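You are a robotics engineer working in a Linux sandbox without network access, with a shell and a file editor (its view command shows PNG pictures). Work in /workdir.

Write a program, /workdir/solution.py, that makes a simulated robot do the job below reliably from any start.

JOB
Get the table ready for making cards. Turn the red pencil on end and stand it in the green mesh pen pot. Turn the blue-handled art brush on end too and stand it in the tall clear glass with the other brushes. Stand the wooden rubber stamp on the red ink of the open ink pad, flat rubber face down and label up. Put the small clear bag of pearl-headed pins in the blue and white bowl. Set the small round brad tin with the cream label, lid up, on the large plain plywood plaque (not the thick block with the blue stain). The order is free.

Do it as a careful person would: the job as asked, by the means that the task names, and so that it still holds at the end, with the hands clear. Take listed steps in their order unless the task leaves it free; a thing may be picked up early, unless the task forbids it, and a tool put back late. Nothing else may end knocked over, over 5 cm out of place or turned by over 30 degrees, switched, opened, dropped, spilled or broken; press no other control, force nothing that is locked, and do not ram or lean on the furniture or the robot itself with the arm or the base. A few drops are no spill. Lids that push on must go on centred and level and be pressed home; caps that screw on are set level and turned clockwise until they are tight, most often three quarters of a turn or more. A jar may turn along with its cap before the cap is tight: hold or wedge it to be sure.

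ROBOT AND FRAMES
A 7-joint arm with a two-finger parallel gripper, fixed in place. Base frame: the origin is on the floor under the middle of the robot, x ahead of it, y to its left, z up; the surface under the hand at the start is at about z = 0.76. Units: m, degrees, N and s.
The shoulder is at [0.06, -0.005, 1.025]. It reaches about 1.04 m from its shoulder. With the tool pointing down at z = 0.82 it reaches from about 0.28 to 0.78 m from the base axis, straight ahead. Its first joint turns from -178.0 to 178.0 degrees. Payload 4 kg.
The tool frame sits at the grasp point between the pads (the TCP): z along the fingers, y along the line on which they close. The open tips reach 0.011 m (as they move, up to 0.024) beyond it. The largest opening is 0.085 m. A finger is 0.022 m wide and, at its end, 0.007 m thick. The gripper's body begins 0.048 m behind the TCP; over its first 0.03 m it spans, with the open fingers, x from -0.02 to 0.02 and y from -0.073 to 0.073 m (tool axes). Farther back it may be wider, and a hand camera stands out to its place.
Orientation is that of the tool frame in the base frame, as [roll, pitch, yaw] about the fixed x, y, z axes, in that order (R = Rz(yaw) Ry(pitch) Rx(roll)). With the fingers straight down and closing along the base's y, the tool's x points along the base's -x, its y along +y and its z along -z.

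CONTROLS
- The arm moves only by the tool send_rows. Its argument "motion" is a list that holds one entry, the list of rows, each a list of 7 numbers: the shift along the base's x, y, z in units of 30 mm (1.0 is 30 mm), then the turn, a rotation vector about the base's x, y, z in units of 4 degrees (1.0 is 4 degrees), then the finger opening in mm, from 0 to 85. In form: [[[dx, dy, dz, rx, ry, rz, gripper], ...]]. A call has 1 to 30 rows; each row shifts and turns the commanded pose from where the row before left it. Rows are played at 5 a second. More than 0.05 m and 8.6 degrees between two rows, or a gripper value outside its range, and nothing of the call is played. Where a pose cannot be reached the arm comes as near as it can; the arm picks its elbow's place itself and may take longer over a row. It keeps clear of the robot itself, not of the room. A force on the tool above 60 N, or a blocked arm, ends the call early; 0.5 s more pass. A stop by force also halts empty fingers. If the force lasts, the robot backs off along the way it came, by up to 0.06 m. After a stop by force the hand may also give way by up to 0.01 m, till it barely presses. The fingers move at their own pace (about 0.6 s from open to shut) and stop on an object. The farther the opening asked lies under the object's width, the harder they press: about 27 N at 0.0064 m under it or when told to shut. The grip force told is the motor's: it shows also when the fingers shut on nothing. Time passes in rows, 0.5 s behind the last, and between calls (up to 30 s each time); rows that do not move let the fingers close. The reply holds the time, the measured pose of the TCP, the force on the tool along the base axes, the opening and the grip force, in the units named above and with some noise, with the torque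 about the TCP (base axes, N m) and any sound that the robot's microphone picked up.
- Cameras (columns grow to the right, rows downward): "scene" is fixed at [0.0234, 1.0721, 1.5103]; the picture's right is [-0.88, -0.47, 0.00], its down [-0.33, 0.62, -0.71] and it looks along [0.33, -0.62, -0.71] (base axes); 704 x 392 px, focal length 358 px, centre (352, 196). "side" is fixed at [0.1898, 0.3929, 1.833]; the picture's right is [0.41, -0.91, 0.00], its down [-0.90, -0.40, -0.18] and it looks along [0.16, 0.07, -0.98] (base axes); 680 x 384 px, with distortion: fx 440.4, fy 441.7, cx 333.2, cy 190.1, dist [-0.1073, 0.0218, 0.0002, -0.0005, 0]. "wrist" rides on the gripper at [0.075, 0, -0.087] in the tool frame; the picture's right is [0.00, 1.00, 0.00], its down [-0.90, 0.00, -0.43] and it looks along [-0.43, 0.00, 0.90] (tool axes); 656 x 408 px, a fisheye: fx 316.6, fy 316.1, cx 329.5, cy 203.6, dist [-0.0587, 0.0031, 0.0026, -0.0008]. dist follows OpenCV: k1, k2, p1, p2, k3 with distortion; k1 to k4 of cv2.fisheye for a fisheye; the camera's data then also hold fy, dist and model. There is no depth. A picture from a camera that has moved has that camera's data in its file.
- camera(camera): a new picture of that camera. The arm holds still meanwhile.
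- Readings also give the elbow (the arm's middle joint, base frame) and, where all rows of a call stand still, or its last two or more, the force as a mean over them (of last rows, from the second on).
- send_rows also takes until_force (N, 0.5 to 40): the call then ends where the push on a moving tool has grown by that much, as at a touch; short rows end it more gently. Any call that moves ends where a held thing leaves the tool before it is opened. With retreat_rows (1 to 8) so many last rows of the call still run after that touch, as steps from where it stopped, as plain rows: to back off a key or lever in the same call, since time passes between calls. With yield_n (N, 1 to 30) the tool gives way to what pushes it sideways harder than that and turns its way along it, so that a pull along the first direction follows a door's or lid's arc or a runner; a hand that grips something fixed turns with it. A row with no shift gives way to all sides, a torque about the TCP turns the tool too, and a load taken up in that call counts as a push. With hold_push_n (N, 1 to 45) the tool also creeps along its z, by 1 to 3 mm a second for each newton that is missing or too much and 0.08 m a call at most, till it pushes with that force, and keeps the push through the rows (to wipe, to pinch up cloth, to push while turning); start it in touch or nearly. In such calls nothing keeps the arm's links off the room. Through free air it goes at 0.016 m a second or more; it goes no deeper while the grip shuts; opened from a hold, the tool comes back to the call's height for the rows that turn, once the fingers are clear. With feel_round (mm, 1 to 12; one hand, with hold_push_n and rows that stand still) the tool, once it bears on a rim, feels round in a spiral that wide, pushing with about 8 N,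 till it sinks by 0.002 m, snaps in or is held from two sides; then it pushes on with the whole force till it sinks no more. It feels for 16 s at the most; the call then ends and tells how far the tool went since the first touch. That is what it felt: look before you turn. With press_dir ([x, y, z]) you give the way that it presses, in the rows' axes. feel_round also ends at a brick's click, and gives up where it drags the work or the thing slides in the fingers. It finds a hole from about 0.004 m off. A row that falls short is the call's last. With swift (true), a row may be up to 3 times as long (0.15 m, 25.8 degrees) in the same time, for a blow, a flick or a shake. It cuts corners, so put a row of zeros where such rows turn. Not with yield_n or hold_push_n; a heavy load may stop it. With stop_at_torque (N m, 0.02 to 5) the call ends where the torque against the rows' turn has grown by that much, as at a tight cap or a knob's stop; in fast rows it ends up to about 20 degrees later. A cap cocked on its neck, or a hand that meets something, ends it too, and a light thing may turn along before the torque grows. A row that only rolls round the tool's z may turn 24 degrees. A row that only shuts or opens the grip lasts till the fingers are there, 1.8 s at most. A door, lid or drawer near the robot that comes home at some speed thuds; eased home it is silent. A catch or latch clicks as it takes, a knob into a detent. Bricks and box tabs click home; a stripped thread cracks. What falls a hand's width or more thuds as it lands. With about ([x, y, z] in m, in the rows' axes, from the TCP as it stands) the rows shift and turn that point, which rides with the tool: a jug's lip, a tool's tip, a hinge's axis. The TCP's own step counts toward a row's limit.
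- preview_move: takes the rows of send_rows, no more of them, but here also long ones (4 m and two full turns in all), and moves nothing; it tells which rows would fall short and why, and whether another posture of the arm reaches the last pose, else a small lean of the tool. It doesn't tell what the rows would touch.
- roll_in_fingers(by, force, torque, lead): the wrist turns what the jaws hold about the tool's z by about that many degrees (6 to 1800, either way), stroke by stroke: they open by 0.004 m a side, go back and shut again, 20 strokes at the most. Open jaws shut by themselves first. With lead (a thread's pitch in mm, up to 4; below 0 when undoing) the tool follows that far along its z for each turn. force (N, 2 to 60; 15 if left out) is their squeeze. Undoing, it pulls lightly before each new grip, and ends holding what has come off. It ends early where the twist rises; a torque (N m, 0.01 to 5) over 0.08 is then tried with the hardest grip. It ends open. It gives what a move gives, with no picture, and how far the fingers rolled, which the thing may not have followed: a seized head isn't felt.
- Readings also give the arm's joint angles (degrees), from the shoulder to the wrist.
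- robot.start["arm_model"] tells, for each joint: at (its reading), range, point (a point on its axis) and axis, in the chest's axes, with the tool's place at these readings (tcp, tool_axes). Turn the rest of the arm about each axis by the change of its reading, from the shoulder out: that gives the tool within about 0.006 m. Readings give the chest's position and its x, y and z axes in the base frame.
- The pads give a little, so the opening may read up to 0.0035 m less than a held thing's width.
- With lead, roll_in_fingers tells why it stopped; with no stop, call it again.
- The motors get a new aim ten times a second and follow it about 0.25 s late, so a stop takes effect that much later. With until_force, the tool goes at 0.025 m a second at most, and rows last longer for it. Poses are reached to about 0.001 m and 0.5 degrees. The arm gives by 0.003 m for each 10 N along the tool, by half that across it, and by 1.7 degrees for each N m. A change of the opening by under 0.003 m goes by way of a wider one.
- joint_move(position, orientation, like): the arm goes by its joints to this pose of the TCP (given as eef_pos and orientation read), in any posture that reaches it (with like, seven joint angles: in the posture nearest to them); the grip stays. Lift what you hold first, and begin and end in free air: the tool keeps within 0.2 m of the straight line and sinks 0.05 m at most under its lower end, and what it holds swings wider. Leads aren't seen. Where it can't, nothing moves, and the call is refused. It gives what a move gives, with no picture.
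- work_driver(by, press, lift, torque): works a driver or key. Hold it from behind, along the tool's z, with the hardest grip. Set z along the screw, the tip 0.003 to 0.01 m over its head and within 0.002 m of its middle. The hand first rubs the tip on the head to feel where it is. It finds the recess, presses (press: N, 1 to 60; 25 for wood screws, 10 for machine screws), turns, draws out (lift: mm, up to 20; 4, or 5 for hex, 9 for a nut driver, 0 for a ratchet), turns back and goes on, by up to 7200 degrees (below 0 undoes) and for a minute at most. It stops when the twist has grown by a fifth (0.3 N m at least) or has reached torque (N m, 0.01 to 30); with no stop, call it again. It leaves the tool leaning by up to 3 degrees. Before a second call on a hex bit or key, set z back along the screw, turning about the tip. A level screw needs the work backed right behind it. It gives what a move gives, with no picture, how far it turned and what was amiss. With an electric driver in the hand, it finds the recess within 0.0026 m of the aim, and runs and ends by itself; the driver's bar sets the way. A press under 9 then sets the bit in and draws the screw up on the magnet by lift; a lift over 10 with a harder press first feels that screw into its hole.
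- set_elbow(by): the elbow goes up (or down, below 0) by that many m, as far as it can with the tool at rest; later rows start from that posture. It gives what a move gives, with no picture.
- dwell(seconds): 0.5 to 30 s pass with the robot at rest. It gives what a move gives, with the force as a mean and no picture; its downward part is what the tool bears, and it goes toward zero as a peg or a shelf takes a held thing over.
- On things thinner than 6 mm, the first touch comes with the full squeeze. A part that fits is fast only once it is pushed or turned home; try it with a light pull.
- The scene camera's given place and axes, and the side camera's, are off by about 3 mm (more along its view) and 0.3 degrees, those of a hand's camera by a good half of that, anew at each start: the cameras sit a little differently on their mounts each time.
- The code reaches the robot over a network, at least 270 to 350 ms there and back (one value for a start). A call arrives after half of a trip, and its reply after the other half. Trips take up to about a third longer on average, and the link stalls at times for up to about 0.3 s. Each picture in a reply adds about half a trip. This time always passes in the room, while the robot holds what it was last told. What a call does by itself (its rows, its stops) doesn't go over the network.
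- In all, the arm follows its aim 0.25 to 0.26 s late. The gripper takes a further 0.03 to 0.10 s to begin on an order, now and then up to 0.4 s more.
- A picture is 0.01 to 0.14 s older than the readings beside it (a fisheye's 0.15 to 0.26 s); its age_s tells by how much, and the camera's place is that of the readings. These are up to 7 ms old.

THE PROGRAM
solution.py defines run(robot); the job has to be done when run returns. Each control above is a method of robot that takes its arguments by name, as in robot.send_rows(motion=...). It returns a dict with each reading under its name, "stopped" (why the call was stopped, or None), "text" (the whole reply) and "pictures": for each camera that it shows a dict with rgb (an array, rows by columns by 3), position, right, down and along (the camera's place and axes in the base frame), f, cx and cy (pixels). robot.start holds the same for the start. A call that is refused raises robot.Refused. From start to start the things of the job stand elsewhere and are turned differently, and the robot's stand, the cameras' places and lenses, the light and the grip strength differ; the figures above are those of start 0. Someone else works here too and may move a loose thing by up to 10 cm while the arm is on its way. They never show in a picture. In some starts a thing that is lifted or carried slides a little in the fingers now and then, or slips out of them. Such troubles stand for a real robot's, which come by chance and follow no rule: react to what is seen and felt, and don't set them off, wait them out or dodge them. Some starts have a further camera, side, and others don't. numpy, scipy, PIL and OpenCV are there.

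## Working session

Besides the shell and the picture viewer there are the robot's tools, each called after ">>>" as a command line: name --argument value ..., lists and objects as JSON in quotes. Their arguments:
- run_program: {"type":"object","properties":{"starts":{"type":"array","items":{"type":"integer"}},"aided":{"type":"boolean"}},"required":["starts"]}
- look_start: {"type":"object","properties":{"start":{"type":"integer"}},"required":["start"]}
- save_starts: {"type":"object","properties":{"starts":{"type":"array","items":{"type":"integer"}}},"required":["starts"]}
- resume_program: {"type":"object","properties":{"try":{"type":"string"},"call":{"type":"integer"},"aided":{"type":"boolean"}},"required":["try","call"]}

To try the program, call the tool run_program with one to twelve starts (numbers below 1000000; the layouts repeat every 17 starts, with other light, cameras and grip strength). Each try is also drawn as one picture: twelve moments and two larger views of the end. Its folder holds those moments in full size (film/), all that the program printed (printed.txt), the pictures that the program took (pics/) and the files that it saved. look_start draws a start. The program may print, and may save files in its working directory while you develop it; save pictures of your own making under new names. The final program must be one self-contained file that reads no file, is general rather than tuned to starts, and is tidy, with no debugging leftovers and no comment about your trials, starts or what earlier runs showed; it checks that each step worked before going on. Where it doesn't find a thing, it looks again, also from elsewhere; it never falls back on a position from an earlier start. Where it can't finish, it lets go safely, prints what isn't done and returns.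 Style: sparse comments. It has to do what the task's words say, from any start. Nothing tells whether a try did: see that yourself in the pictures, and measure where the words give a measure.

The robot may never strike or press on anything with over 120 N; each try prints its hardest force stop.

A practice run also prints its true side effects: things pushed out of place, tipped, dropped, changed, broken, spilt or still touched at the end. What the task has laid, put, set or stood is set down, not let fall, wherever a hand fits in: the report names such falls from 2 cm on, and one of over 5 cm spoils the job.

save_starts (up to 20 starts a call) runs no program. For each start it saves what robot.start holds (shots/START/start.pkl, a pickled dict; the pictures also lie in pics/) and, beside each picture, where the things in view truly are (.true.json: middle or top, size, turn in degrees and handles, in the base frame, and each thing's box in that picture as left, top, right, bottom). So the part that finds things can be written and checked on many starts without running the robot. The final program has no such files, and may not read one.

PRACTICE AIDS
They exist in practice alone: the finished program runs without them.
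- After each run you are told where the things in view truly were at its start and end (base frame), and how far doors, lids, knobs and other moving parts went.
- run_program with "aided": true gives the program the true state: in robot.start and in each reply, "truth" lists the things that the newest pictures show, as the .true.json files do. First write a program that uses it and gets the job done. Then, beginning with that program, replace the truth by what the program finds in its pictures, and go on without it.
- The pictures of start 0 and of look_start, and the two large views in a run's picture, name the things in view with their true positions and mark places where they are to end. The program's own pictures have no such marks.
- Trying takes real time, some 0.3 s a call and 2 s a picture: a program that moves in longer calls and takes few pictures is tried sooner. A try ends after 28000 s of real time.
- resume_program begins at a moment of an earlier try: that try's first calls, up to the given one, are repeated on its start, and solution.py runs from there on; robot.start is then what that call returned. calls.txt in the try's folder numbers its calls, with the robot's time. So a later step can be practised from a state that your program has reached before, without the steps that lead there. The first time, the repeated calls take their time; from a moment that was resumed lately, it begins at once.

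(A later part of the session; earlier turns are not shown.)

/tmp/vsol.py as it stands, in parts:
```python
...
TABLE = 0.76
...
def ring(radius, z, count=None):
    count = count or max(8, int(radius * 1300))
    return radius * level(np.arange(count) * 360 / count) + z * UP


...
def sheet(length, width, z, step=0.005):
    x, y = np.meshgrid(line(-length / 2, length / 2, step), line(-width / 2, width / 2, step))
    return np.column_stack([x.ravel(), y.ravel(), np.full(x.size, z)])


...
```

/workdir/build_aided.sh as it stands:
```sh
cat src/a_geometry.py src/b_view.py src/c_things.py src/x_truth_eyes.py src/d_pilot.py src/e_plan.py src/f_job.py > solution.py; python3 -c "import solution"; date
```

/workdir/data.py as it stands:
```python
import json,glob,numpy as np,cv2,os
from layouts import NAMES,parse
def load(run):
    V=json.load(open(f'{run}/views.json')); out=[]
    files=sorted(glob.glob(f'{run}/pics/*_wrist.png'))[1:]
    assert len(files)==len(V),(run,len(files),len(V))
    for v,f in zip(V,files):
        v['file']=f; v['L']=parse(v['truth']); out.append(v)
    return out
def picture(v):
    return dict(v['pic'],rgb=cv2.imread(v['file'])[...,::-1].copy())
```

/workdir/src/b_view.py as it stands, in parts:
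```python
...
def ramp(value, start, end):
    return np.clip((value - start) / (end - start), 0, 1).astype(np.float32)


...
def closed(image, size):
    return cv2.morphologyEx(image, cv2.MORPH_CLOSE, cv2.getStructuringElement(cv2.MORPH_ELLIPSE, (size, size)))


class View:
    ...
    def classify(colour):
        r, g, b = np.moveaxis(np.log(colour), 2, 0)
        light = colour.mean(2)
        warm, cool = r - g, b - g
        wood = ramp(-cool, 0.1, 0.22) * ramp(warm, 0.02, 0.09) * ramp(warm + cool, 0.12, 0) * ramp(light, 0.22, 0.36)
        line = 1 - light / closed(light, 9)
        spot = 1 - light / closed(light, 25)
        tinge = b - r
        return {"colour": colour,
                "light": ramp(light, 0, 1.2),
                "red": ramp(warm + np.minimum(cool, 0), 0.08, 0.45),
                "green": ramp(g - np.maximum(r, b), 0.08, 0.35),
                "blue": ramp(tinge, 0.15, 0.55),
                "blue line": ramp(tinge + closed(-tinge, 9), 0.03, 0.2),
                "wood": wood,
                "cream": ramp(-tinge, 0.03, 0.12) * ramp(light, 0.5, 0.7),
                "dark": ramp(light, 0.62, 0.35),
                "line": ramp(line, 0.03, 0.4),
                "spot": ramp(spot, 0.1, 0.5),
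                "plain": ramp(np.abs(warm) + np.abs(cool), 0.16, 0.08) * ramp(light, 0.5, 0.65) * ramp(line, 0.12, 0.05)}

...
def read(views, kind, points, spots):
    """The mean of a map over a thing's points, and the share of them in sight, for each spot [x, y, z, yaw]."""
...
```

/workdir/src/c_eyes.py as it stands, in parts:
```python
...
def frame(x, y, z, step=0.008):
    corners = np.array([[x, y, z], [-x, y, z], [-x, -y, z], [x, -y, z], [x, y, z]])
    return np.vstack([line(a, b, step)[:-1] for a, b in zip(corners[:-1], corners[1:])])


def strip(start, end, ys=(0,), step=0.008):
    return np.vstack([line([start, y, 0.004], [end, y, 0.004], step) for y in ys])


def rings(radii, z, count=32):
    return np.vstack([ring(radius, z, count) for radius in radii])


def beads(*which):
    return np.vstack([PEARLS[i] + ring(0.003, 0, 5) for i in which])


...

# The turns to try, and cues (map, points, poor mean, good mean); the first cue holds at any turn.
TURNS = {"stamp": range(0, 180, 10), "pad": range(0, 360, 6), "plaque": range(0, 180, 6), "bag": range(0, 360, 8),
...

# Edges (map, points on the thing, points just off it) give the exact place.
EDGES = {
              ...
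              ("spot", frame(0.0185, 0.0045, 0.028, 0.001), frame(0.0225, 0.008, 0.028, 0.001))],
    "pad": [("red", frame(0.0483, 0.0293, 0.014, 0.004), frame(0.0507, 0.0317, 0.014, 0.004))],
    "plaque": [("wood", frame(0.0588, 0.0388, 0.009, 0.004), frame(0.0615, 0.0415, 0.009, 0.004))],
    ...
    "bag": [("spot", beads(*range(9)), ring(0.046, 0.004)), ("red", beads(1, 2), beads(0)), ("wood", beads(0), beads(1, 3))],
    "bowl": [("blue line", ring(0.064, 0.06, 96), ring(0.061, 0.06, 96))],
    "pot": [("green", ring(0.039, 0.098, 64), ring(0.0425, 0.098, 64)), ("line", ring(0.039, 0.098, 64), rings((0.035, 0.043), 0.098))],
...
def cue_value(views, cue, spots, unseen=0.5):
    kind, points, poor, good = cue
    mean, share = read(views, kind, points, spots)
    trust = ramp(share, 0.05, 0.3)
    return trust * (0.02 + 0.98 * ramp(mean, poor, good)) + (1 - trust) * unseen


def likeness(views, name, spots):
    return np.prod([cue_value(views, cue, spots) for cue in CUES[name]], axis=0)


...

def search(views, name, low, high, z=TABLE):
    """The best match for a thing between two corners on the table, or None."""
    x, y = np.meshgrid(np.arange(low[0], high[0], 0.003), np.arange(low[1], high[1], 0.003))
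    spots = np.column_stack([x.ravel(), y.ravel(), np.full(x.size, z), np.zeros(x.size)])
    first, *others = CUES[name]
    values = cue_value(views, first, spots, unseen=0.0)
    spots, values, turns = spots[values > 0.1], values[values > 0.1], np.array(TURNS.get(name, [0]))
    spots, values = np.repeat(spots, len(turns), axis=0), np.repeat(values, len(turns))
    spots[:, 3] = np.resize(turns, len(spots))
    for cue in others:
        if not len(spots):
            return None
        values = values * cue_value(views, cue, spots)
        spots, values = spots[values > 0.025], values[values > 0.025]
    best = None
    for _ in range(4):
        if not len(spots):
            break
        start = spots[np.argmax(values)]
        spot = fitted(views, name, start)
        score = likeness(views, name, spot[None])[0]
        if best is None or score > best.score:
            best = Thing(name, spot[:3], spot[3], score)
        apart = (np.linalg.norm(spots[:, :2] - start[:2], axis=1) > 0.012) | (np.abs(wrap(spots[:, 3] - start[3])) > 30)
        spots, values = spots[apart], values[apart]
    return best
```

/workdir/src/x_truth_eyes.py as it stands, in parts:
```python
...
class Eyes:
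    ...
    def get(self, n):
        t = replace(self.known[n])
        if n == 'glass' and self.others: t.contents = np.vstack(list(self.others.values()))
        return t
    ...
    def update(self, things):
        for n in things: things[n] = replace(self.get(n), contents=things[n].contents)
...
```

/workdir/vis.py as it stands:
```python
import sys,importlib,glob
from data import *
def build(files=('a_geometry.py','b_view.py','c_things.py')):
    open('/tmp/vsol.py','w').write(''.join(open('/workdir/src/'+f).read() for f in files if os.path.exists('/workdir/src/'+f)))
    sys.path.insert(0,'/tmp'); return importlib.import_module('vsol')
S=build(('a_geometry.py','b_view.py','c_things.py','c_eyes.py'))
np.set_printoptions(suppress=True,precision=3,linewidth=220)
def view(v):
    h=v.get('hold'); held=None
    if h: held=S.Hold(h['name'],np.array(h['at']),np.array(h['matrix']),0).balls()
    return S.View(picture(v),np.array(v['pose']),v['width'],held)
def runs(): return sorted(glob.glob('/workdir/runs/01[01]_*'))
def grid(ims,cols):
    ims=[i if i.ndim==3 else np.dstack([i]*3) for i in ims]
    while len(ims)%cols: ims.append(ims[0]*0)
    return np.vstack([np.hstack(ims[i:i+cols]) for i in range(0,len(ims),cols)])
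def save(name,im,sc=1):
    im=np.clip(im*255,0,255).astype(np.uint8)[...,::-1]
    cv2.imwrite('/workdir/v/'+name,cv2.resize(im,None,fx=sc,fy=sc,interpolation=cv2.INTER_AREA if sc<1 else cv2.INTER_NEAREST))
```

View /workdir/v/a.png

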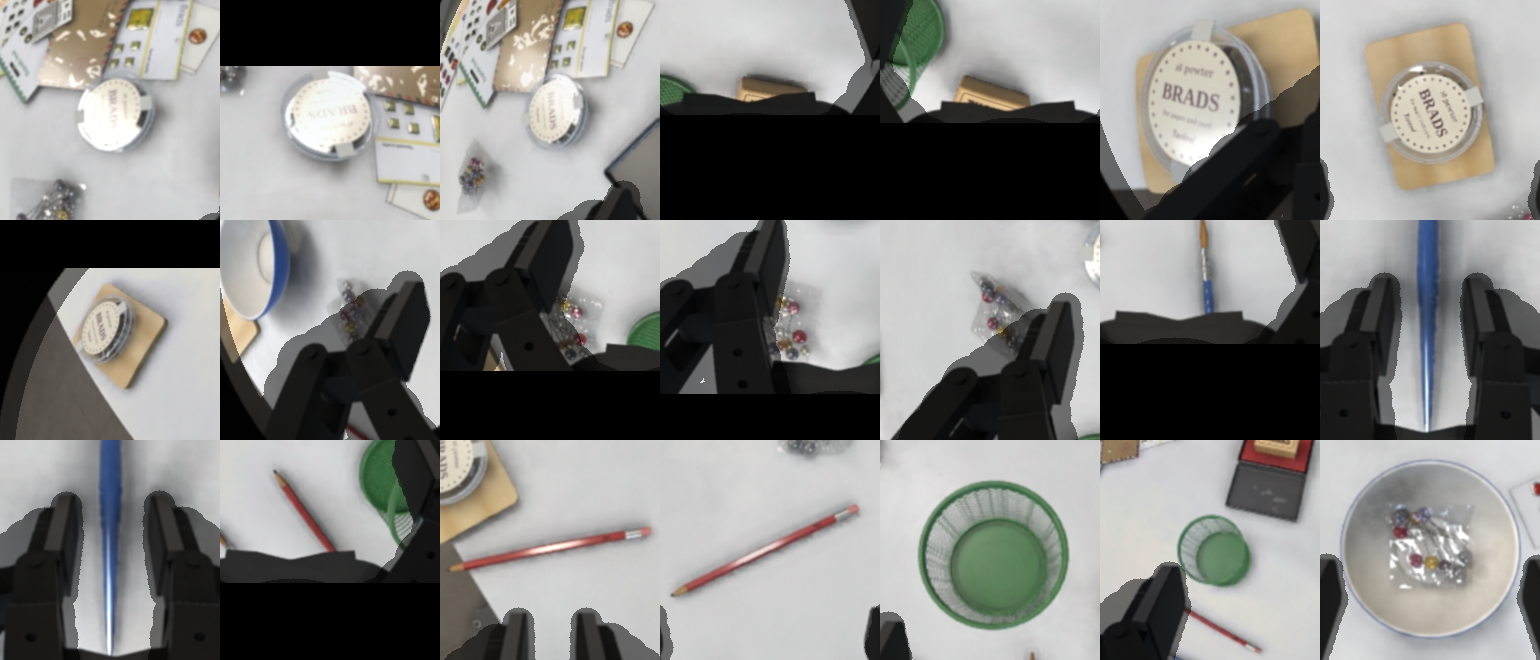

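```bash
cd /workdir && export OMP_NUM_THREADS=1 OPENBLAS_NUM_THREADS=1 && python3 - <<'E'
s=open('src/c_eyes.py').read()
a=s.index("# The turns to try"); b=s.index("# Edges (map")
s=s[:a]+'''# The turns to try, and the cues (map, points, poor mean, good mean). The first cue holds at any turn
# and only narrows the search.
TURNS = {"stamp": range(0, 180, 10), "pad": range(0, 360, 8), "plaque": range(0, 180, 8), "bag": range(0, 360, 8),
         "brush": range(0, 360, 2), "pencil": range(0, 360, 3)}
CROSSING = np.vstack([ring(0.002, 0.004, 4), ring(0.014, 0.004, 20)])
CUES = {
    "stamp": [("wood", ring(0.011, 0.028, 8), 0.3, 0.5), ("spot", sheet(0.036, 0.008, 0.028, 0.004), 0.2, 0.45),
              ("wood", frame(0.028, 0.013, 0.028), 0.5, 0.75), ("wood", frame(0.044, 0.029, 0.028), 0.55, 0.3),
              ("spot", frame(0.0235, 0.0105, 0.028, 0.004), 0.5, 0.3)],
    "pad": [("red", ring(0.026, 0.014, 12), 0.1, 0.2), ("red", frame(0.045, 0.026, 0.014, 0.02), 0.45, 0.7),
            ("dark", sheet(0.08, 0.04, 0.005, 0.04) + [0, 0.072, 0], 0.05, 0.3),
            ("red", frame(0.06, 0.041, 0.014), 0.4, 0.15), ("dark", frame(0.052, 0.033, 0.014), 0.25, 0.5)],
    "plaque": [("wood", rings((0.038, 0.052), 0.009, 8), 0.15, 0.25), ("wood", frame(0.055, 0.035, 0.009, 0.02), 0.45, 0.7),
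               ("wood", frame(0.067, 0.047, 0.009), 0.3, 0.1), ("line", frame(0.052, 0.033, 0.009), 0.16, 0.08)],
    "tin": [("label", ring(0.019, 0.022, 8), 0.15, 0.3), ("label", rings((0.012, 0.02, 0.026), 0.022, 12), 0.25, 0.55),
            ("wood", ring(0.02, 0.022, 16), 0.4, 0.1), ("line", ring(0.02, 0.022), 0.07, 0.03),
            ("print", rings((0.003, 0.008, 0.013), 0.022, 12), 0.04, 0.11), ("red", rings((0.003, 0.01), 0.022, 8), 0.25, 0.1),
            ("spot", ring(0.0315, 0.022), 0.04, 0.14)],
    "bag": [("spot", rings((0.012, 0.024), 0.008, 7), 0.12, 0.2), ("red", beads(1, 2), 0.1, 0.3),
            ("wood", beads(0), 0.3, 0.65), ("spot", beads(3, 4, 5), 0.25, 0.5), ("spot", beads(6, 7, 8), 0.25, 0.45),
            ("red", beads(3, 4, 5), 0.2, 0.08), ("wood", beads(3, 4, 5), 0.3, 0.1), ("spot", ring(0.05, 0.004), 0.35, 0.18)],
    "bowl": [("rim", ring(0.064, 0.06, 16), 0.1, 0.2), ("rim", ring(0.064, 0.06, 64), 0.14, 0.28),
             ("rim", rings((0.04, 0.05, 0.057), 0.06), 0.1, 0.04), ("dark", ring(0.055, 0.06), 0.6, 0.3)],
    "pot": [("green", ring(0.039, 0.098, 12), 0.2, 0.3), ("green", ring(0.039, 0.098, 48), 0.22, 0.42),
            ("green", ring(0.047, 0.098), 0.55, 0.35), ("green", rings((0.015, 0.03), 0.006, 12), 0.3, 0.6)],
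    "glass": [("line", ring(0.0313, 0.15, 16), 0.15, 0.3), ("line", ring(0.0313, 0.15, 64), 0.25, 0.48),
              ("line", rings((0.026, 0.037), 0.15), 0.36, 0.22), ("green", ring(0.0313, 0.15), 0.25, 0.1),
              ("red", np.vstack([rings((0.008, 0.016, 0.022), z, 16) for z in (0.08, 0.11, 0.14)]), -0.06, 0.06)],
    "brush": [("blue", CROSSING, 0.06, 0.12), ("blue", strip(-0.03, 0.048, (-0.002, 0.002), 0.015), 0.3, 0.55),
              ("blue", strip(-0.104, -0.035, (-0.0015, 0, 0.0015), 0.015), 0.05, 0.25),
              ("blue", strip(-0.1, 0.05, (-0.011, 0.011)), 0.3, 0.12), ("blue", strip(0.06, 0.11), 0.4, 0.15),
              ("wood", strip(0.088, 0.102, step=0.003), 0.05, 0.35)],
    "pencil": [("red", CROSSING, 0.06, 0.12), ("red", strip(0.005, 0.068, (-0.002, 0.002), 0.015), 0.25, 0.5),
               ("red", strip(-0.058, -0.005, (-0.002, 0.002), 0.015), 0.25, 0.5),
               ("red", strip(-0.06, 0.07, (-0.01, 0.01)), 0.3, 0.12), ("red", strip(0.082, 0.1, step=0.003), 0.2, 0.06),
               ("red", strip(-0.073, -0.067, step=0.002), 0.4, 0.15), ("red", strip(-0.084, -0.079, step=0.002), 0.03, 0.2),
               ("red", strip(-0.11, -0.094, step=0.003), 0.3, 0.1)]}

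'''+s[b:]
s=s.replace('''[("red", frame(0.0483, 0.0293, 0.014, 0.004), frame(0.0507, 0.0317, 0.014, 0.004))]''','''[("red", frame(0.05, 0.031, 0.014, 0.004), frame(0.0535, 0.0345, 0.014, 0.004)),
            ("dark", frame(0.0515, 0.0325, 0.014, 0.004), frame(0.0555, 0.0365, 0.014, 0.004))]''')
s=s.replace("for cue in CUES[name]], axis=0)","for cue in CUES[name][1:]], axis=0)")
s=s.replace('''    values = cue_value(views, first, spots, unseen=0.0)
    spots, values, turns = spots[values > 0.1], values[values > 0.1], np.array(TURNS.get(name, [0]))
    spots, values = np.repeat(spots, len(turns), axis=0), np.repeat(values, len(turns))
    spots[:, 3] = np.resize(turns, len(spots))
''','''    turns = np.array(TURNS.get(name, [0]))
    spots = np.repeat(spots[cue_value(views, first, spots, unseen=0.0) > 0.1], len(turns), axis=0)
    spots[:, 3], values = np.resize(turns, len(spots)), 1.0
''')
s=s.replace("def search(views, name, low, high, z=TABLE):","def search(views, name, low, high, z=TABLE, EXCL=None):").replace("    first, *others = CUES[name]\n","    if EXCL is not None: spots = spots[np.linalg.norm(spots[:, :2] - EXCL, axis=1) > .02]\n    first, *others = CUES[name]\n")
s=s.replace("        if best is None or score > best.score:","        if (best is None or score > best.score) and (EXCL is None or np.linalg.norm(spot[:2] - EXCL) > .012):")
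s=s.replace('"bowl": [("blue line", ring(0.064, 0.06, 96)','"bowl": [("blue line", ring(0.064, 0.06, 96)')
open('src/c_eyes.py','w').write(s)
s=open('src/b_view.py').read()
s=s.replace('''        tinge = b - r
''','''        tinge = b - r
        blue, blue_line = ramp(tinge, 0.15, 0.55), ramp(tinge + closed(-tinge, 9), 0.02, 0.15)
        cream, glare = ramp(-tinge, 0.03, 0.12) * ramp(light, 0.5, 0.7), ramp(light, 1.05, 1.2)
''')
a=s.index('                "blue": ramp'); b=s.index('                "dark"')
s=s[:a]+'''                "blue": blue,
                "blue line": blue_line,
                "rim": np.maximum(blue, blue_line * ramp(tinge, -0.03, 0.03)),
                "wood": wood,
                "cream": cream,
                "label": np.maximum(cream, glare),
                "print": np.maximum(ramp(line, 0.03, 0.4), 0.15 * glare),
'''+s[b:]
open('src/b_view.py','w').write(s)
E
cat > t3.py <<'E'
# best false matches: global in the survey, local in single views
from vis import *
from multiprocessing import Pool
import time
names=sys.argv[1:] or list(S.CUES)
def desc(W,n,t,L):
    s=np.r_[t.at,t.yaw][None]; R=[S.read(W,c[0],c[1],s) for c in S.CUES[n][1:]]
    return f"{t.score:.2f} rel tin {np.round(t.at[:2]-L['tin0'],2)} d={np.hypot(*(t.at[:2]-L[n][:2])):.3f} "+' '.join('%.2f'%m[0] if sh[0]>.2 else '--' for m,sh in R)
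def one(r):
    V=load(r); k=sum(v['tag'].startswith('survey') for v in V[:7]); W=[view(v) for v in V[:19]]; L={}; out=[]
    for v in V[:k]: L.update(v['L'])
    L['tin0']=np.array(L['tin'][:2]); t0=time.time()
    for n in names:
        t=S.search(W[:k],n,(.12,-.5),(.98,1.0),EXCL=np.array(L[n][:2]))
        if t and t.score>.12: out.append((n,t.score,f'survey {r[-8:]} '+desc(W[:k],n,t,L)))
    for i in range(k,19):
        L.update(V[i]['L'])
        for n in names:
            c=np.array(L[n][:2])
            if np.linalg.norm(W[i].position[:2]-c)>.16 or '010' in r and n in S.PLACE: continue
            t=S.search(W[i:i+1],n,c-.15,c+.15,EXCL=c)
            if t and t.score>.2: out.append((n,t.score,f'local {r[-8:]}/{i} '+desc(W[i:i+1],n,t,L)))
    return out
if __name__=='__main__':
    A=[x for o in Pool(2).map(one,runs()[2:]) for x in o]
    for n in names:
        B=sorted([x for x in A if x[0]==n],key=lambda x:-x[1]); print(n,len(B))
        for x in B[:5]: print('   ',x[2])
E
timeout 250 python3 t2.py pad tin bowl pot brush pencil | grep -v "^[a-z]" | cut -c1-220; timeout 900 python3 t3.py > /tmp/t3.txt; cat /tmp/t3.txt
```

```text
   survey 16 0.93/1.00/1.00 0.95/0.99/1.00 0.72/0.93/0.99 0.00/0.01/0.03 0.82/0.92/0.97 1.00/1.00/1.00 0.92/2.83/4.40 0.00/0.22/0.81
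   close 51 0.26/1.00/1.00 0.60/1.00/1.00 0.33/0.98/1.00 0.00/0.00/0.01 0.74/1.00/1.00 0.50/1.00/1.00 0.79/1.82/4.91 0.00/0.44/0.65
     worst [('_start38/12', 0.43)] far [('_start56/6', 5.0), ('_start56/5', 4.9), ('start109/9', 4.9)]
   survey 16 0.93/1.00/1.00 0.82/0.91/0.94 0.00/0.00/0.00 0.00/0.01/0.01 0.14/0.19/0.23 0.00/0.00/0.00 0.30/0.39/0.44 1.00/1.00/1.00 1.30/2.04/3.88 0.00/0.00/0.00
   close 54 0.62/0.99/1.00 0.58/0.94/0.99 0.00/0.00/0.01 0.00/0.00/0.00 0.12/0.19/0.23 0.00/0.00/0.06 0.12/0.25/0.62 0.63/1.00/1.00 0.50/1.52/3.90 0.00/0.00/0.00
     worst [] far [('start109/8', 4.6), ('start102/10', 3.9), ('start102/8', 3.8)]
   survey 16 0.30/0.37/0.50 0.29/0.37/0.50 0.00/0.00/0.00 0.00/0.00/0.00 1.00/1.00/1.00 0.82/2.23/4.44 0.00/0.00/0.00
   close 27 0.43/0.56/0.86 0.43/0.56/0.86 0.00/0.00/0.05 0.00/0.00/0.13 0.90/1.00/1.00 0.38/1.58/2.85 0.00/0.00/0.00
     worst [] far [('start109/6', 3.0), ('start102/7', 2.7), ('start110/6', 2.7)]
   survey 16 0.38/0.53/0.70 0.37/0.54/0.71 0.11/0.21/0.28 0.80/0.94/0.99 0.76/1.00/1.00 0.42/1.72/4.87 0.00/0.00/0.00
   close 76 0.55/0.88/0.99 0.53/0.88/0.99 0.00/0.17/0.33 0.59/0.94/1.00 0.50/1.00/1.00 0.35/2.26/6.81 0.00/0.00/0.00
     worst [] far [('start102/13', 7.3), ('start118/8', 7.3), ('start102/11', 6.4)]
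   survey 16 0.13/0.24/0.28 0.52/0.70/0.85 0.28/0.39/0.61 0.00/0.00/0.00 0.00/0.00/0.00 0.64/0.80/0.96 0.82/1.00/1.00 0.77/2.53/7.45 0.04/0.25/0.89
   close 67 0.12/0.28/0.36 0.59/0.94/1.00 0.03/0.78/0.94 0.00/0.00/0.00 0.00/0.00/0.00 0.60/1.00/1.00 0.06/1.00/1.00 0.61/2.25/4.67 0.00/0.38/1.49
     worst [('start115/12', 0.02), ('start102/11', 0.02), ('_start56/19', 0.14), ('_start56/34', 0.25), ('start116/7', 0.25)] far [('_start38/35', 5.6), ('_start38/36', 4.9), ('_start38/5', 4.1)]
   survey 16 0.20/0.25/0.31 0.25/0.75/0.93 0.53/0.78/0.92 0.00/0.00/0.00 0.00/0.00/0.01 0.00/0.00/0.01 0.34/0.50/0.56 0.00/0.00/0.00 0.15/1.00/1.00 0.81/2.19/7.47 0.00/0.33/2.81
   close 57 0.09/0.28/0.34 0.41/1.00/1.00 0.25/1.00/1.00 0.00/0.00/0.00 0.00/0.00/0.00 0.00/0.00/0.02 0.16/0.73/0.80 0.00/0.00/0.00 0.01/1.00/1.00 0.82/2.14/3.67 0.00/0.33/1.33
     worst [('_start38/19', 0.0), ('start102/8', 0.0), ('_start38/21', 0.08), ('0_start1/18', 0.1), ('start115/14', 0.1)] far [('_start20/33', 5.0), ('_start38/44', 3.7), ('start109/13', 3.5)]multiprocessing.pool.RemoteTraceback: 
"""
Traceback (most recent call last):
  File "/workdir/t3.py", line 17, in one
    L.update(V[i]['L'])
             ~^^^
IndexError: list index out of range
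"""

The above exception was the direct cause of the following exception:

Traceback (most recent call last):
  File "/workdir/t3.py", line 25, in <module>
    A=[x for o in Pool(2).map(one,runs()[2:]) for x in o]
                  ~~~~~~~~~~~^^^^^^^^^^^^^^^^
IndexError: list index out of range
```

```bash
cd /workdir && ls -la . src && wc -l src/*.py && cat src/a_geometry.py
```

```text
.:
total 124
drwxr-xr-x  8 agent agent  4096 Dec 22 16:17 .
drwxr-xr-x 22 root  root   4096 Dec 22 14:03 ..
-rw-r--r--  1 agent agent   164 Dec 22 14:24 build_aided.sh
-rw-r--r--  1 agent agent   437 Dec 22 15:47 data.py
-rw-r--r--  1 agent agent  1161 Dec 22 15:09 dbg.py
-rw-r--r--  1 agent agent  1102 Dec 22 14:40 layouts.py
-rw-r--r--  1 agent agent  4976 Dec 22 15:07 mock.py
-rw-r--r--  1 agent agent   629 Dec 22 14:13 mont.py
drwxr-xr-x  2 agent agent  4096 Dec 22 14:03 pics
drwxr-xr-x 28 agent agent  4096 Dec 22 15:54 runs
drwxr-xr-x 19 agent agent  4096 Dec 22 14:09 shots
-rw-r--r--  1 agent agent 46835 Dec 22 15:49 solution.py
drwxr-xr-x  2 agent agent  4096 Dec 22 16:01 src
drwxr-xr-x  3 agent agent  4096 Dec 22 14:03 start0
-rw-r--r--  1 agent agent   827 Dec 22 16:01 t1.py
-rw-r--r--  1 agent agent  1733 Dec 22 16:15 t2.py
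-rw-r--r--  1 agent agent  1428 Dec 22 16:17 t3.py
drwxr-xr-x  2 agent agent  4096 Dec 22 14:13 v
-rw-r--r--  1 agent agent  1102 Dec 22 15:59 vis.py

src:
total 84
drwxr-xr-x 2 agent agent  4096 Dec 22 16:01 .
drwxr-xr-x 8 agent agent  4096 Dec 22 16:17 ..
-rw-r--r-- 1 agent agent 16310 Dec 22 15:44 a_geometry.py
-rw-r--r-- 1 agent agent  5909 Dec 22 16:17 b_view.py
-rw-r--r-- 1 agent agent  8741 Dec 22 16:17 c_eyes.py
-rw-r--r-- 1 agent agent  2733 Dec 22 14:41 c_things.py
-rw-r--r-- 1 agent agent  3408 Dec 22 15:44 d_pilot.py
-rw-r--r-- 1 agent agent  5867 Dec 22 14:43 e_plan.py
-rw-r--r-- 1 agent agent 13822 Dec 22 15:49 f_job.py
-rw-r--r-- 1 agent agent   257 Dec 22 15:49 x_probe.py
-rw-r--r-- 1 agent agent  2889 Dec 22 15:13 x_truth_eyes.py
  344 src/a_geometry.py
  119 src/b_view.py
  134 src/c_eyes.py
   72 src/c_things.py
   81 src/d_pilot.py
  124 src/e_plan.py
  303 src/f_job.py
    8 src/x_probe.py
   44 src/x_truth_eyes.py
 1229 total
"""Gets the table ready for making cards: stamp, tin, bag, brush and pencil go to their places.

A pose of the tool is [x, y, z, head, tilt, side]: head is the bearing of the hand camera, tilt
leans the fingers toward that bearing, side leans them across it (metres and degrees).
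"""
from collections import Counter
from contextlib import suppress
from dataclasses import dataclass, field, replace
from functools import lru_cache
from itertools import islice, product

import cv2
import numpy as np
from scipy import ndimage, optimize
from scipy.spatial import cKDTree
from scipy.spatial.transform import Rotation

TABLE = 0.76
UP = np.array([0.0, 0.0, 1.0])
SHOULDER = np.array([0.06, 0.0, 1.025])
CAMERA = np.array([0.075, 0.0, -0.087])
OPEN = 0.085


class Trouble(Exception):
    """A step did not work; the thing is looked for again and the step is tried anew."""


class FellShort(Trouble):
    """The arm's joints did not allow a move."""


# ---------------------------------------------------------------- geometry

def wrap(angle, period=360.0):
    return (angle + period / 2) % period - period / 2


def bearing(v):
    v = np.asarray(v)
    return np.degrees(np.arctan2(v[..., 1], v[..., 0]))


def outward(p):
    return bearing(np.asarray(p)[..., :2] - SHOULDER[:2])


def level(angle):
    a = np.radians(angle)
    return np.stack([np.cos(a), np.sin(a), np.zeros_like(a)], -1)


def unit(v):
    return v / np.linalg.norm(v, axis=-1, keepdims=True)


def spin(angle):
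    return Rotation.from_euler("z", angle, degrees=True).as_matrix()


def axes(pose):
    pose = np.asarray(pose, float)
    euler = np.stack([pose[..., 5] + 180, -pose[..., 4], pose[..., 3]], -1).reshape(-1, 3)
    return Rotation.from_euler("xyz", euler, degrees=True).as_matrix().reshape(pose.shape[:-1] + (3, 3))


def pose_of(position, matrix):
    roll, pitch, yaw = Rotation.from_matrix(matrix).as_euler("xyz", degrees=True).T
    return np.concatenate([position, np.stack([yaw, -pitch, wrap(roll - 180)], -1)], -1)


def pose_with(local, place, head, tilt, side=0.0):
    """The pose that brings the point `local` of the tool frame to `place`."""
    pose = np.array([0, 0, 0, head, tilt, side], float)
    pose[:3] = place - axes(pose) @ local
    return pose


def shifted(pose, by):
    return np.asarray(pose) + np.r_[by, 0, 0, 0]


def to_base(pose, local):
    pose = np.asarray(pose)
    return pose[..., None, :3] + local @ np.swapaxes(axes(pose), -1, -2)


def to_tool(pose, points):
    return (points - pose[:3]) @ axes(pose)


def ring(radius, z, count=None):
    count = count or max(8, int(radius * 1300))
    return radius * level(np.arange(count) * 360 / count) + z * UP


def line(a, b, step=0.005):
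    return np.linspace(a, b, int(np.linalg.norm(np.subtract(b, a)) / step) + 2)


def sheet(length, width, z, step=0.005):
    x, y = np.meshgrid(line(-length / 2, length / 2, step), line(-width / 2, width / 2, step))
    return np.column_stack([x.ravel(), y.ravel(), np.full(x.size, z)])


def sampled(waypoints, step=0.04, turn=7.5):
    """Poses along straight legs between the waypoints, without the first one."""
    out = []
    for a, b in zip(waypoints[:-1], waypoints[1:]):
        n = int(np.ceil(max(np.linalg.norm(b[:3] - a[:3]) / step, np.linalg.norm(b[3:] - a[3:]) / turn, 1e-6)))
        out += list(np.linspace(a, b, n + 1)[1:])
    return np.array(out)


# ---------------------------------------------------------------- the arm and the hand

class Arm:
    """Kinematics of the arm, for many postures at once."""

    def __init__(self, start):
        model = start["arm_model"]
        chest, chest_axes = np.array(start["chest position"]), np.array(start["chest axes"])
        self.home = np.radians(model["at"])
        self.low, self.high = np.radians(model["range"]).T
        self.points = chest + np.array(model["point"]) @ chest_axes
        self.axes = unit(np.array(model["axis"]) @ chest_axes)
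        self.tcp = chest + np.array(model["tcp"]) @ chest_axes
        self.tool = Rotation.from_euler("xyz", start["orientation"], degrees=True).as_matrix()

    def forward(self, q):
        turn, shift = np.tile(np.eye(3), (len(q), 1, 1)), np.zeros((len(q), 3))
        points, directions = [], []
        for i, (point, axis) in enumerate(zip(self.points, self.axes)):
            points.append(turn @ point + shift)
            directions.append(turn @ axis)
            turn = turn @ Rotation.from_rotvec(np.outer(q[:, i] - self.home[i], axis)).as_matrix()
            shift = points[-1] - turn @ point
        return turn @ self.tcp + shift, turn @ self.tool, np.stack(points, 1), np.stack(directions, 1)

    def guess(self, poses, flip):
        """An elbow-up posture; `flip` chooses between the two ways that the wrist can bend."""
        upper, fore, hand = 0.421, 0.314, 0.31
        goal = axes(poses)
        wrist = poses[:, :3] - hand * goal[:, :, 2] - SHOULDER
        span = np.clip(np.linalg.norm(wrist, axis=1), 0.25, upper + fore - 0.005)
        q = np.zeros((len(poses), 7))
        q[:, 0] = np.arctan2(wrist[:, 1], wrist[:, 0])
        q[:, 3] = np.arccos((span ** 2 - upper ** 2 - fore ** 2) / (2 * upper * fore))
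        q[:, 1] = (np.arctan2(np.hypot(wrist[:, 0], wrist[:, 1]), wrist[:, 2])
                   - np.arctan2(fore * np.sin(q[:, 3]), upper + fore * np.cos(q[:, 3])))
        _, straight, _, directions = self.forward(q)
        roll, bend = directions[:, 4], directions[:, 5]
        basis = np.stack([np.cross(bend, roll), bend, roll], -1)
        rest = np.swapaxes(basis, 1, 2) @ goal @ np.swapaxes(straight, 1, 2) @ basis
        sign = -1 if flip else 1
        q[:, 4] = np.arctan2(sign * rest[:, 1, 2], sign * rest[:, 0, 2])
        q[:, 5] = sign * np.arccos(np.clip(rest[:, 2, 2], -1, 1))
        q[:, 6] = np.arctan2(sign * rest[:, 2, 1], -sign * rest[:, 2, 0])
        return q

    def solve(self, poses, q, rounds=25):
        """Returns postures near q and their room to the joint limits (degrees; below 0 if unreached)."""
        goal = axes(poses)
        ease = np.radians([25, 25, 25, 20, 25, 20, 25])
        q = np.clip(q, self.low, self.high)
        for i in range(rounds + 1):
            position, matrix, points, directions = self.forward(q)
            error = np.hstack([poses[:, :3] - position,
                               0.3 * Rotation.from_matrix(goal @ np.swapaxes(matrix, 1, 2)).as_rotvec()])
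            if i == rounds:
                break
            jac = np.concatenate([np.cross(directions, position[:, None] - points), 0.3 * directions], 2)
            pull = np.maximum(self.low + ease - q, 0) - np.maximum(q - self.high + ease, 0)
            pull[:, 2] -= 0.1 * q[:, 2]
            pull *= 0.4 * (i < rounds - 3)
            left = error - np.einsum("nij,ni->nj", jac, pull)
            step = pull + (jac @ np.linalg.solve(np.swapaxes(jac, 1, 2) @ jac + 3e-4 * np.eye(6), left[..., None]))[..., 0]
            q = np.clip(q + np.clip(step, -0.3, 0.3), self.low, self.high)
        room = np.degrees(np.minimum(q - self.low, self.high - q))
        room[:, 3] = np.minimum(room[:, 3], np.degrees(q[:, 3]) - 14)
        return q, np.where(np.linalg.norm(error, axis=1) < 0.003, room.min(1), -1.0)

    def follow(self, stages, flip):
        """For each chain of poses: the postures at its two ends, and the least room along it."""
        first, room = self.solve(stages[0], self.guess(stages[0], flip))
        last = first
        for poses in stages[1:]:
            last, more = self.solve(poses, last, 12)
            room = np.minimum(room, more)
        return first, last, np.minimum(room, 25 - 0.02 * np.degrees(np.abs(first[:, 4])))

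    def postures(self, stages):
        """As follow, with the wrist bent the way that leaves more room."""
        one, other = self.follow(stages, False), self.follow(stages, True)
        better = other[2] > one[2]
        return [np.where(better, b.T, a.T).T for a, b in zip(one, other)]

    def room_along(self, q, routes):
        """The least room to the joint limits along each route, starting from the posture q."""
        paths = [sampled(route, 0.01, 2.0) for route in routes]
        stages = np.stack([path[np.linspace(0, len(path) - 1, 36).astype(int)] for path in paths], 1)
        q, least = np.tile(q, (len(routes), 1)), np.inf
        for poses in stages[1:]:
            q, room = self.solve(poses, q, 7)
            least = np.minimum(least, room)
        return least

    def forearm(self, q):
        points = self.forward(q)[2]
        return points[:, None, 5] + np.linspace(0, 1, 8)[:, None] * (points[:, None, 3] - points[:, None, 5])


def tip_reach(width):
    """How far the finger tips stand beyond the TCP."""
    return np.sqrt(0.0575 ** 2 - (0.037 - (OPEN - width) / 2) ** 2) - 0.033


@lru_cache(maxsize=64)
def hand_balls(width):
    """The hand as balls [x, y, z, radius] in the tool frame."""
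    tip, half, shut = tip_reach(width), width / 2, 1 - width / OPEN
    knuckle = np.array([0.062 - 0.007 * shut, -0.087 + 0.024 * shut])
    joint = np.array([half + 0.0255, tip - 0.051])
    pivot = np.array([half + 0.0075, tip - 0.0445])
    pad = np.array([half + 0.0037, tip - 0.0037])
    parts = [(pad, pad - [0, 0.032], (-0.0073, 0, 0.0073), 0.0039),
             (pad + [0.006, -0.018], joint, (-0.007, 0, 0.007), 0.007),
             (joint, knuckle, (-0.007, 0.007), 0.008),
             (knuckle, (0.03, -0.083), (-0.007, 0.007), 0.009),
             (pivot, (0.013, -0.077), (-0.013, 0, 0.013), 0.007)]
    balls = [[x, s * y, z, r] for a, b, xs, r in parts for y, z in line(a, b, 1.5 * r) for x in xs for s in (-1, 1)]
    balls += [[x, y, -0.085, 0.022] for x in (-0.012, 0.012) for y in (-0.022, 0, 0.022)]
    balls += [[0, 0, -0.115, 0.043]] + [[0, 0, z, 0.048] for z in np.arange(-0.15, -0.32, -0.032)]
    balls += [[0.083, 0, -0.104, 0.03], [0.05, 0, -0.12, 0.02]]
    balls += [[0.06, y, -0.155, 0.022] for y in (-0.03, 0, 0.03)]
    return np.array(balls)


def clearance(poses, balls, obstacles):
    """The least gap between the balls and the obstacle points at each pose, up to 0.08 m."""
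    gaps = obstacles.query(to_base(poses, balls[:, :3]), distance_upper_bound=0.13)[0] - balls[:, 3]
    return np.minimum(gaps.min(-1), 0.08)


def lowest(poses, balls):
    return (to_base(poses, balls[:, :3])[..., 2] - balls[:, 3]).min(-1)


class Room:
    """Finds ways for the hand, with what it holds, between the things on the table."""

    def __init__(self, balls, obstacles, far):
        self.balls, self.obstacles, self.far = balls, obstacles, far

    def crowding(self, waypoints, least, floor):
        """How closely a way passes by things, or None if it comes nearer than `least` or under `floor`."""
        poses = sampled(waypoints, 0.025, 8.0)
        if lowest(poses, self.balls).min() < floor:
            return None
        gaps = clearance(poses, self.balls, self.obstacles)
        return np.maximum(0.06 - gaps, 0).sum() if gaps.min() >= least else None

    def gate(self, pose, height, inward):
        """The pose raised to a height and drawn toward the robot, if the way there is free."""
        gate = shifted(pose, max(0, height - pose[2]) * UP - inward * level(outward(pose)))
        gap = clearance(pose[None], self.balls, self.obstacles)[0]
        least = min(0.025, gap - 0.002) if inward else min(0.005, gap - 0.004)
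        return None if self.crowding([pose, gate], least, 0) is None else gate

    def routes(self, start, goal):
        """Free ways of straight legs, the shortest first; some turn the hand on the spot, near the robot."""
        ends = np.array([start, goal])
        turn = goal[3] - start[3]
        rounds = [0, -np.copysign(360, turn)][:1 + (abs(turn) > 20)]
        least = min(0.03, clearance(ends, self.balls, self.obstacles).min()) - 0.004
        floor = min(TABLE + 0.035, lowest(ends, self.balls).min()) - 0.004
        crowding = self.crowding(ends, least, floor)
        found = [] if crowding is None else [(len(sampled(ends)) + 40 * crowding, list(ends))]
        across = level(bearing(goal - start) + 90)
        radius = np.linalg.norm(ends[:, :2] - SHOULDER[:2], axis=1).mean()
        for lift, inward in product((0, 0.04, 0.08, 0.13, 0.19, 0.26), (0, 0.1)):
            height = max(start[2], goal[2]) + lift
            leave, arrive = self.gate(start, height, inward), self.gate(goal, height, inward)
            if leave is None or arrive is None:
                continue
            for more in rounds:
                extra = np.array([0, 0, 0, more, 0, 0])
                middle = (leave + arrive + extra) / 2
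                vias = [[np.r_[(SHOULDER + (radius - inward) * level(outward(middle)) + bow * across)[:2], middle[2:]]]
                        for bow in (0, -0.1, 0.1)]
                if abs(turn + more) > 60 and not inward:
                    spots = [(SHOULDER + 0.42 * level(outward(end)))[:2] for end in ends]
                    vias += [[np.r_[spot, leave[2:]], np.r_[spot, arrive[2:]] + extra] for spot in spots]
                for via in vias:
                    route = [start, leave, *via, arrive + extra, goal + extra]
                    crowding = self.crowding(route[1:-1], 0.025, TABLE + 0.03)
                    if crowding is not None:
                        found.append((len(sampled(route)) + 40 * crowding, route))
        return [route for _, route in sorted(found, key=lambda item: item[0])]

    def gates(self, arm, pose, q):
        """Poses high over the given one from which the arm reaches it in a straight line, with their postures."""
        poses = [self.gate(pose, height, inward) for height in (1.0, 1.08, 1.16, 1.24) for inward in (0, 0.1, 0.2)]
        poses = np.unique([p for p in poses if p is not None] + [pose], axis=0)
        postures, fits = np.tile(q, (len(poses), 1)), True
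        for part in (0.25, 0.5, 0.75, 1.0):
            postures, room = arm.solve(pose + part * (poses - pose), postures, 10)
            fits = fits & (room > 2)
        fits |= (poses == pose).all(1)
        return list(zip(poses[fits], postures[fits]))

    def legs(self, arm, corners):
        """Cuts a way through the postures into nearly straight joint moves; None unless it is high and free."""
        legs = []
        for a, b in zip(corners[:-1], corners[1:]):
            postures = np.linspace(a, b, 31)
            poses = pose_of(*arm.forward(postures)[:2])
            x, _, z = to_base(poses, self.balls[:, :3]).T
            if (lowest(poses, self.balls).min() < TABLE + 0.14 or x[z < 1.25].max(initial=0) > self.far + 0.08
                    or poses[:, 0].min() < 0.1 or poses[:, 2].max() > 1.45
                    or clearance(poses, self.balls, self.obstacles).min() < 0.06):
                return None
            for count in (1, 2, 3, 5, 6):
                parts = [poses[i:i + 30 // count + 1, :3] for i in range(0, 30, 30 // count)]
                if all(cKDTree(line(p[0], p[-1])).query(p)[0].max() < 0.16
                       and p[:, 2].min() > min(p[0, 2], p[-1, 2]) - 0.035 for p in parts):
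                    break
            legs += list(zip(poses, postures))[30 // count::30 // count]
        return legs

    def swings(self, arm, start, q, goal, then):
        """Free ways that change the arm's posture high over the table: where to leave, and the joint moves."""
        chains = [arm.follow([np.array([p]) for p in (goal, *then)], flip) for flip in (False, True)]
        enough = np.clip(max(room[0] for _, _, room in chains), 0, 10)
        arrivals = [gate for first, _, room in chains if room[0] >= enough for gate in self.gates(arm, goal, first[0])]
        pairs = sorted(product(self.gates(arm, start, q), arrivals),
                       key=lambda pair: np.abs(pair[0][1] - pair[1][1]).max()
                       + 3 * np.linalg.norm(pair[0][0] - start) + 3 * np.linalg.norm(pair[1][0] - goal))
        for straighten, ((leave, first), (_, last)) in product((False, True), pairs):
            folded = np.radians([np.clip(outward(leave), 0, 40), -15, 0, 125])
            between = [np.r_[folded, p[4], np.copysign(0.2, p[5]), p[6]] for p in (first, last)] if straighten else []
            legs = self.legs(arm, [first, *between, last])
            if legs:
                yield leave, legs
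```

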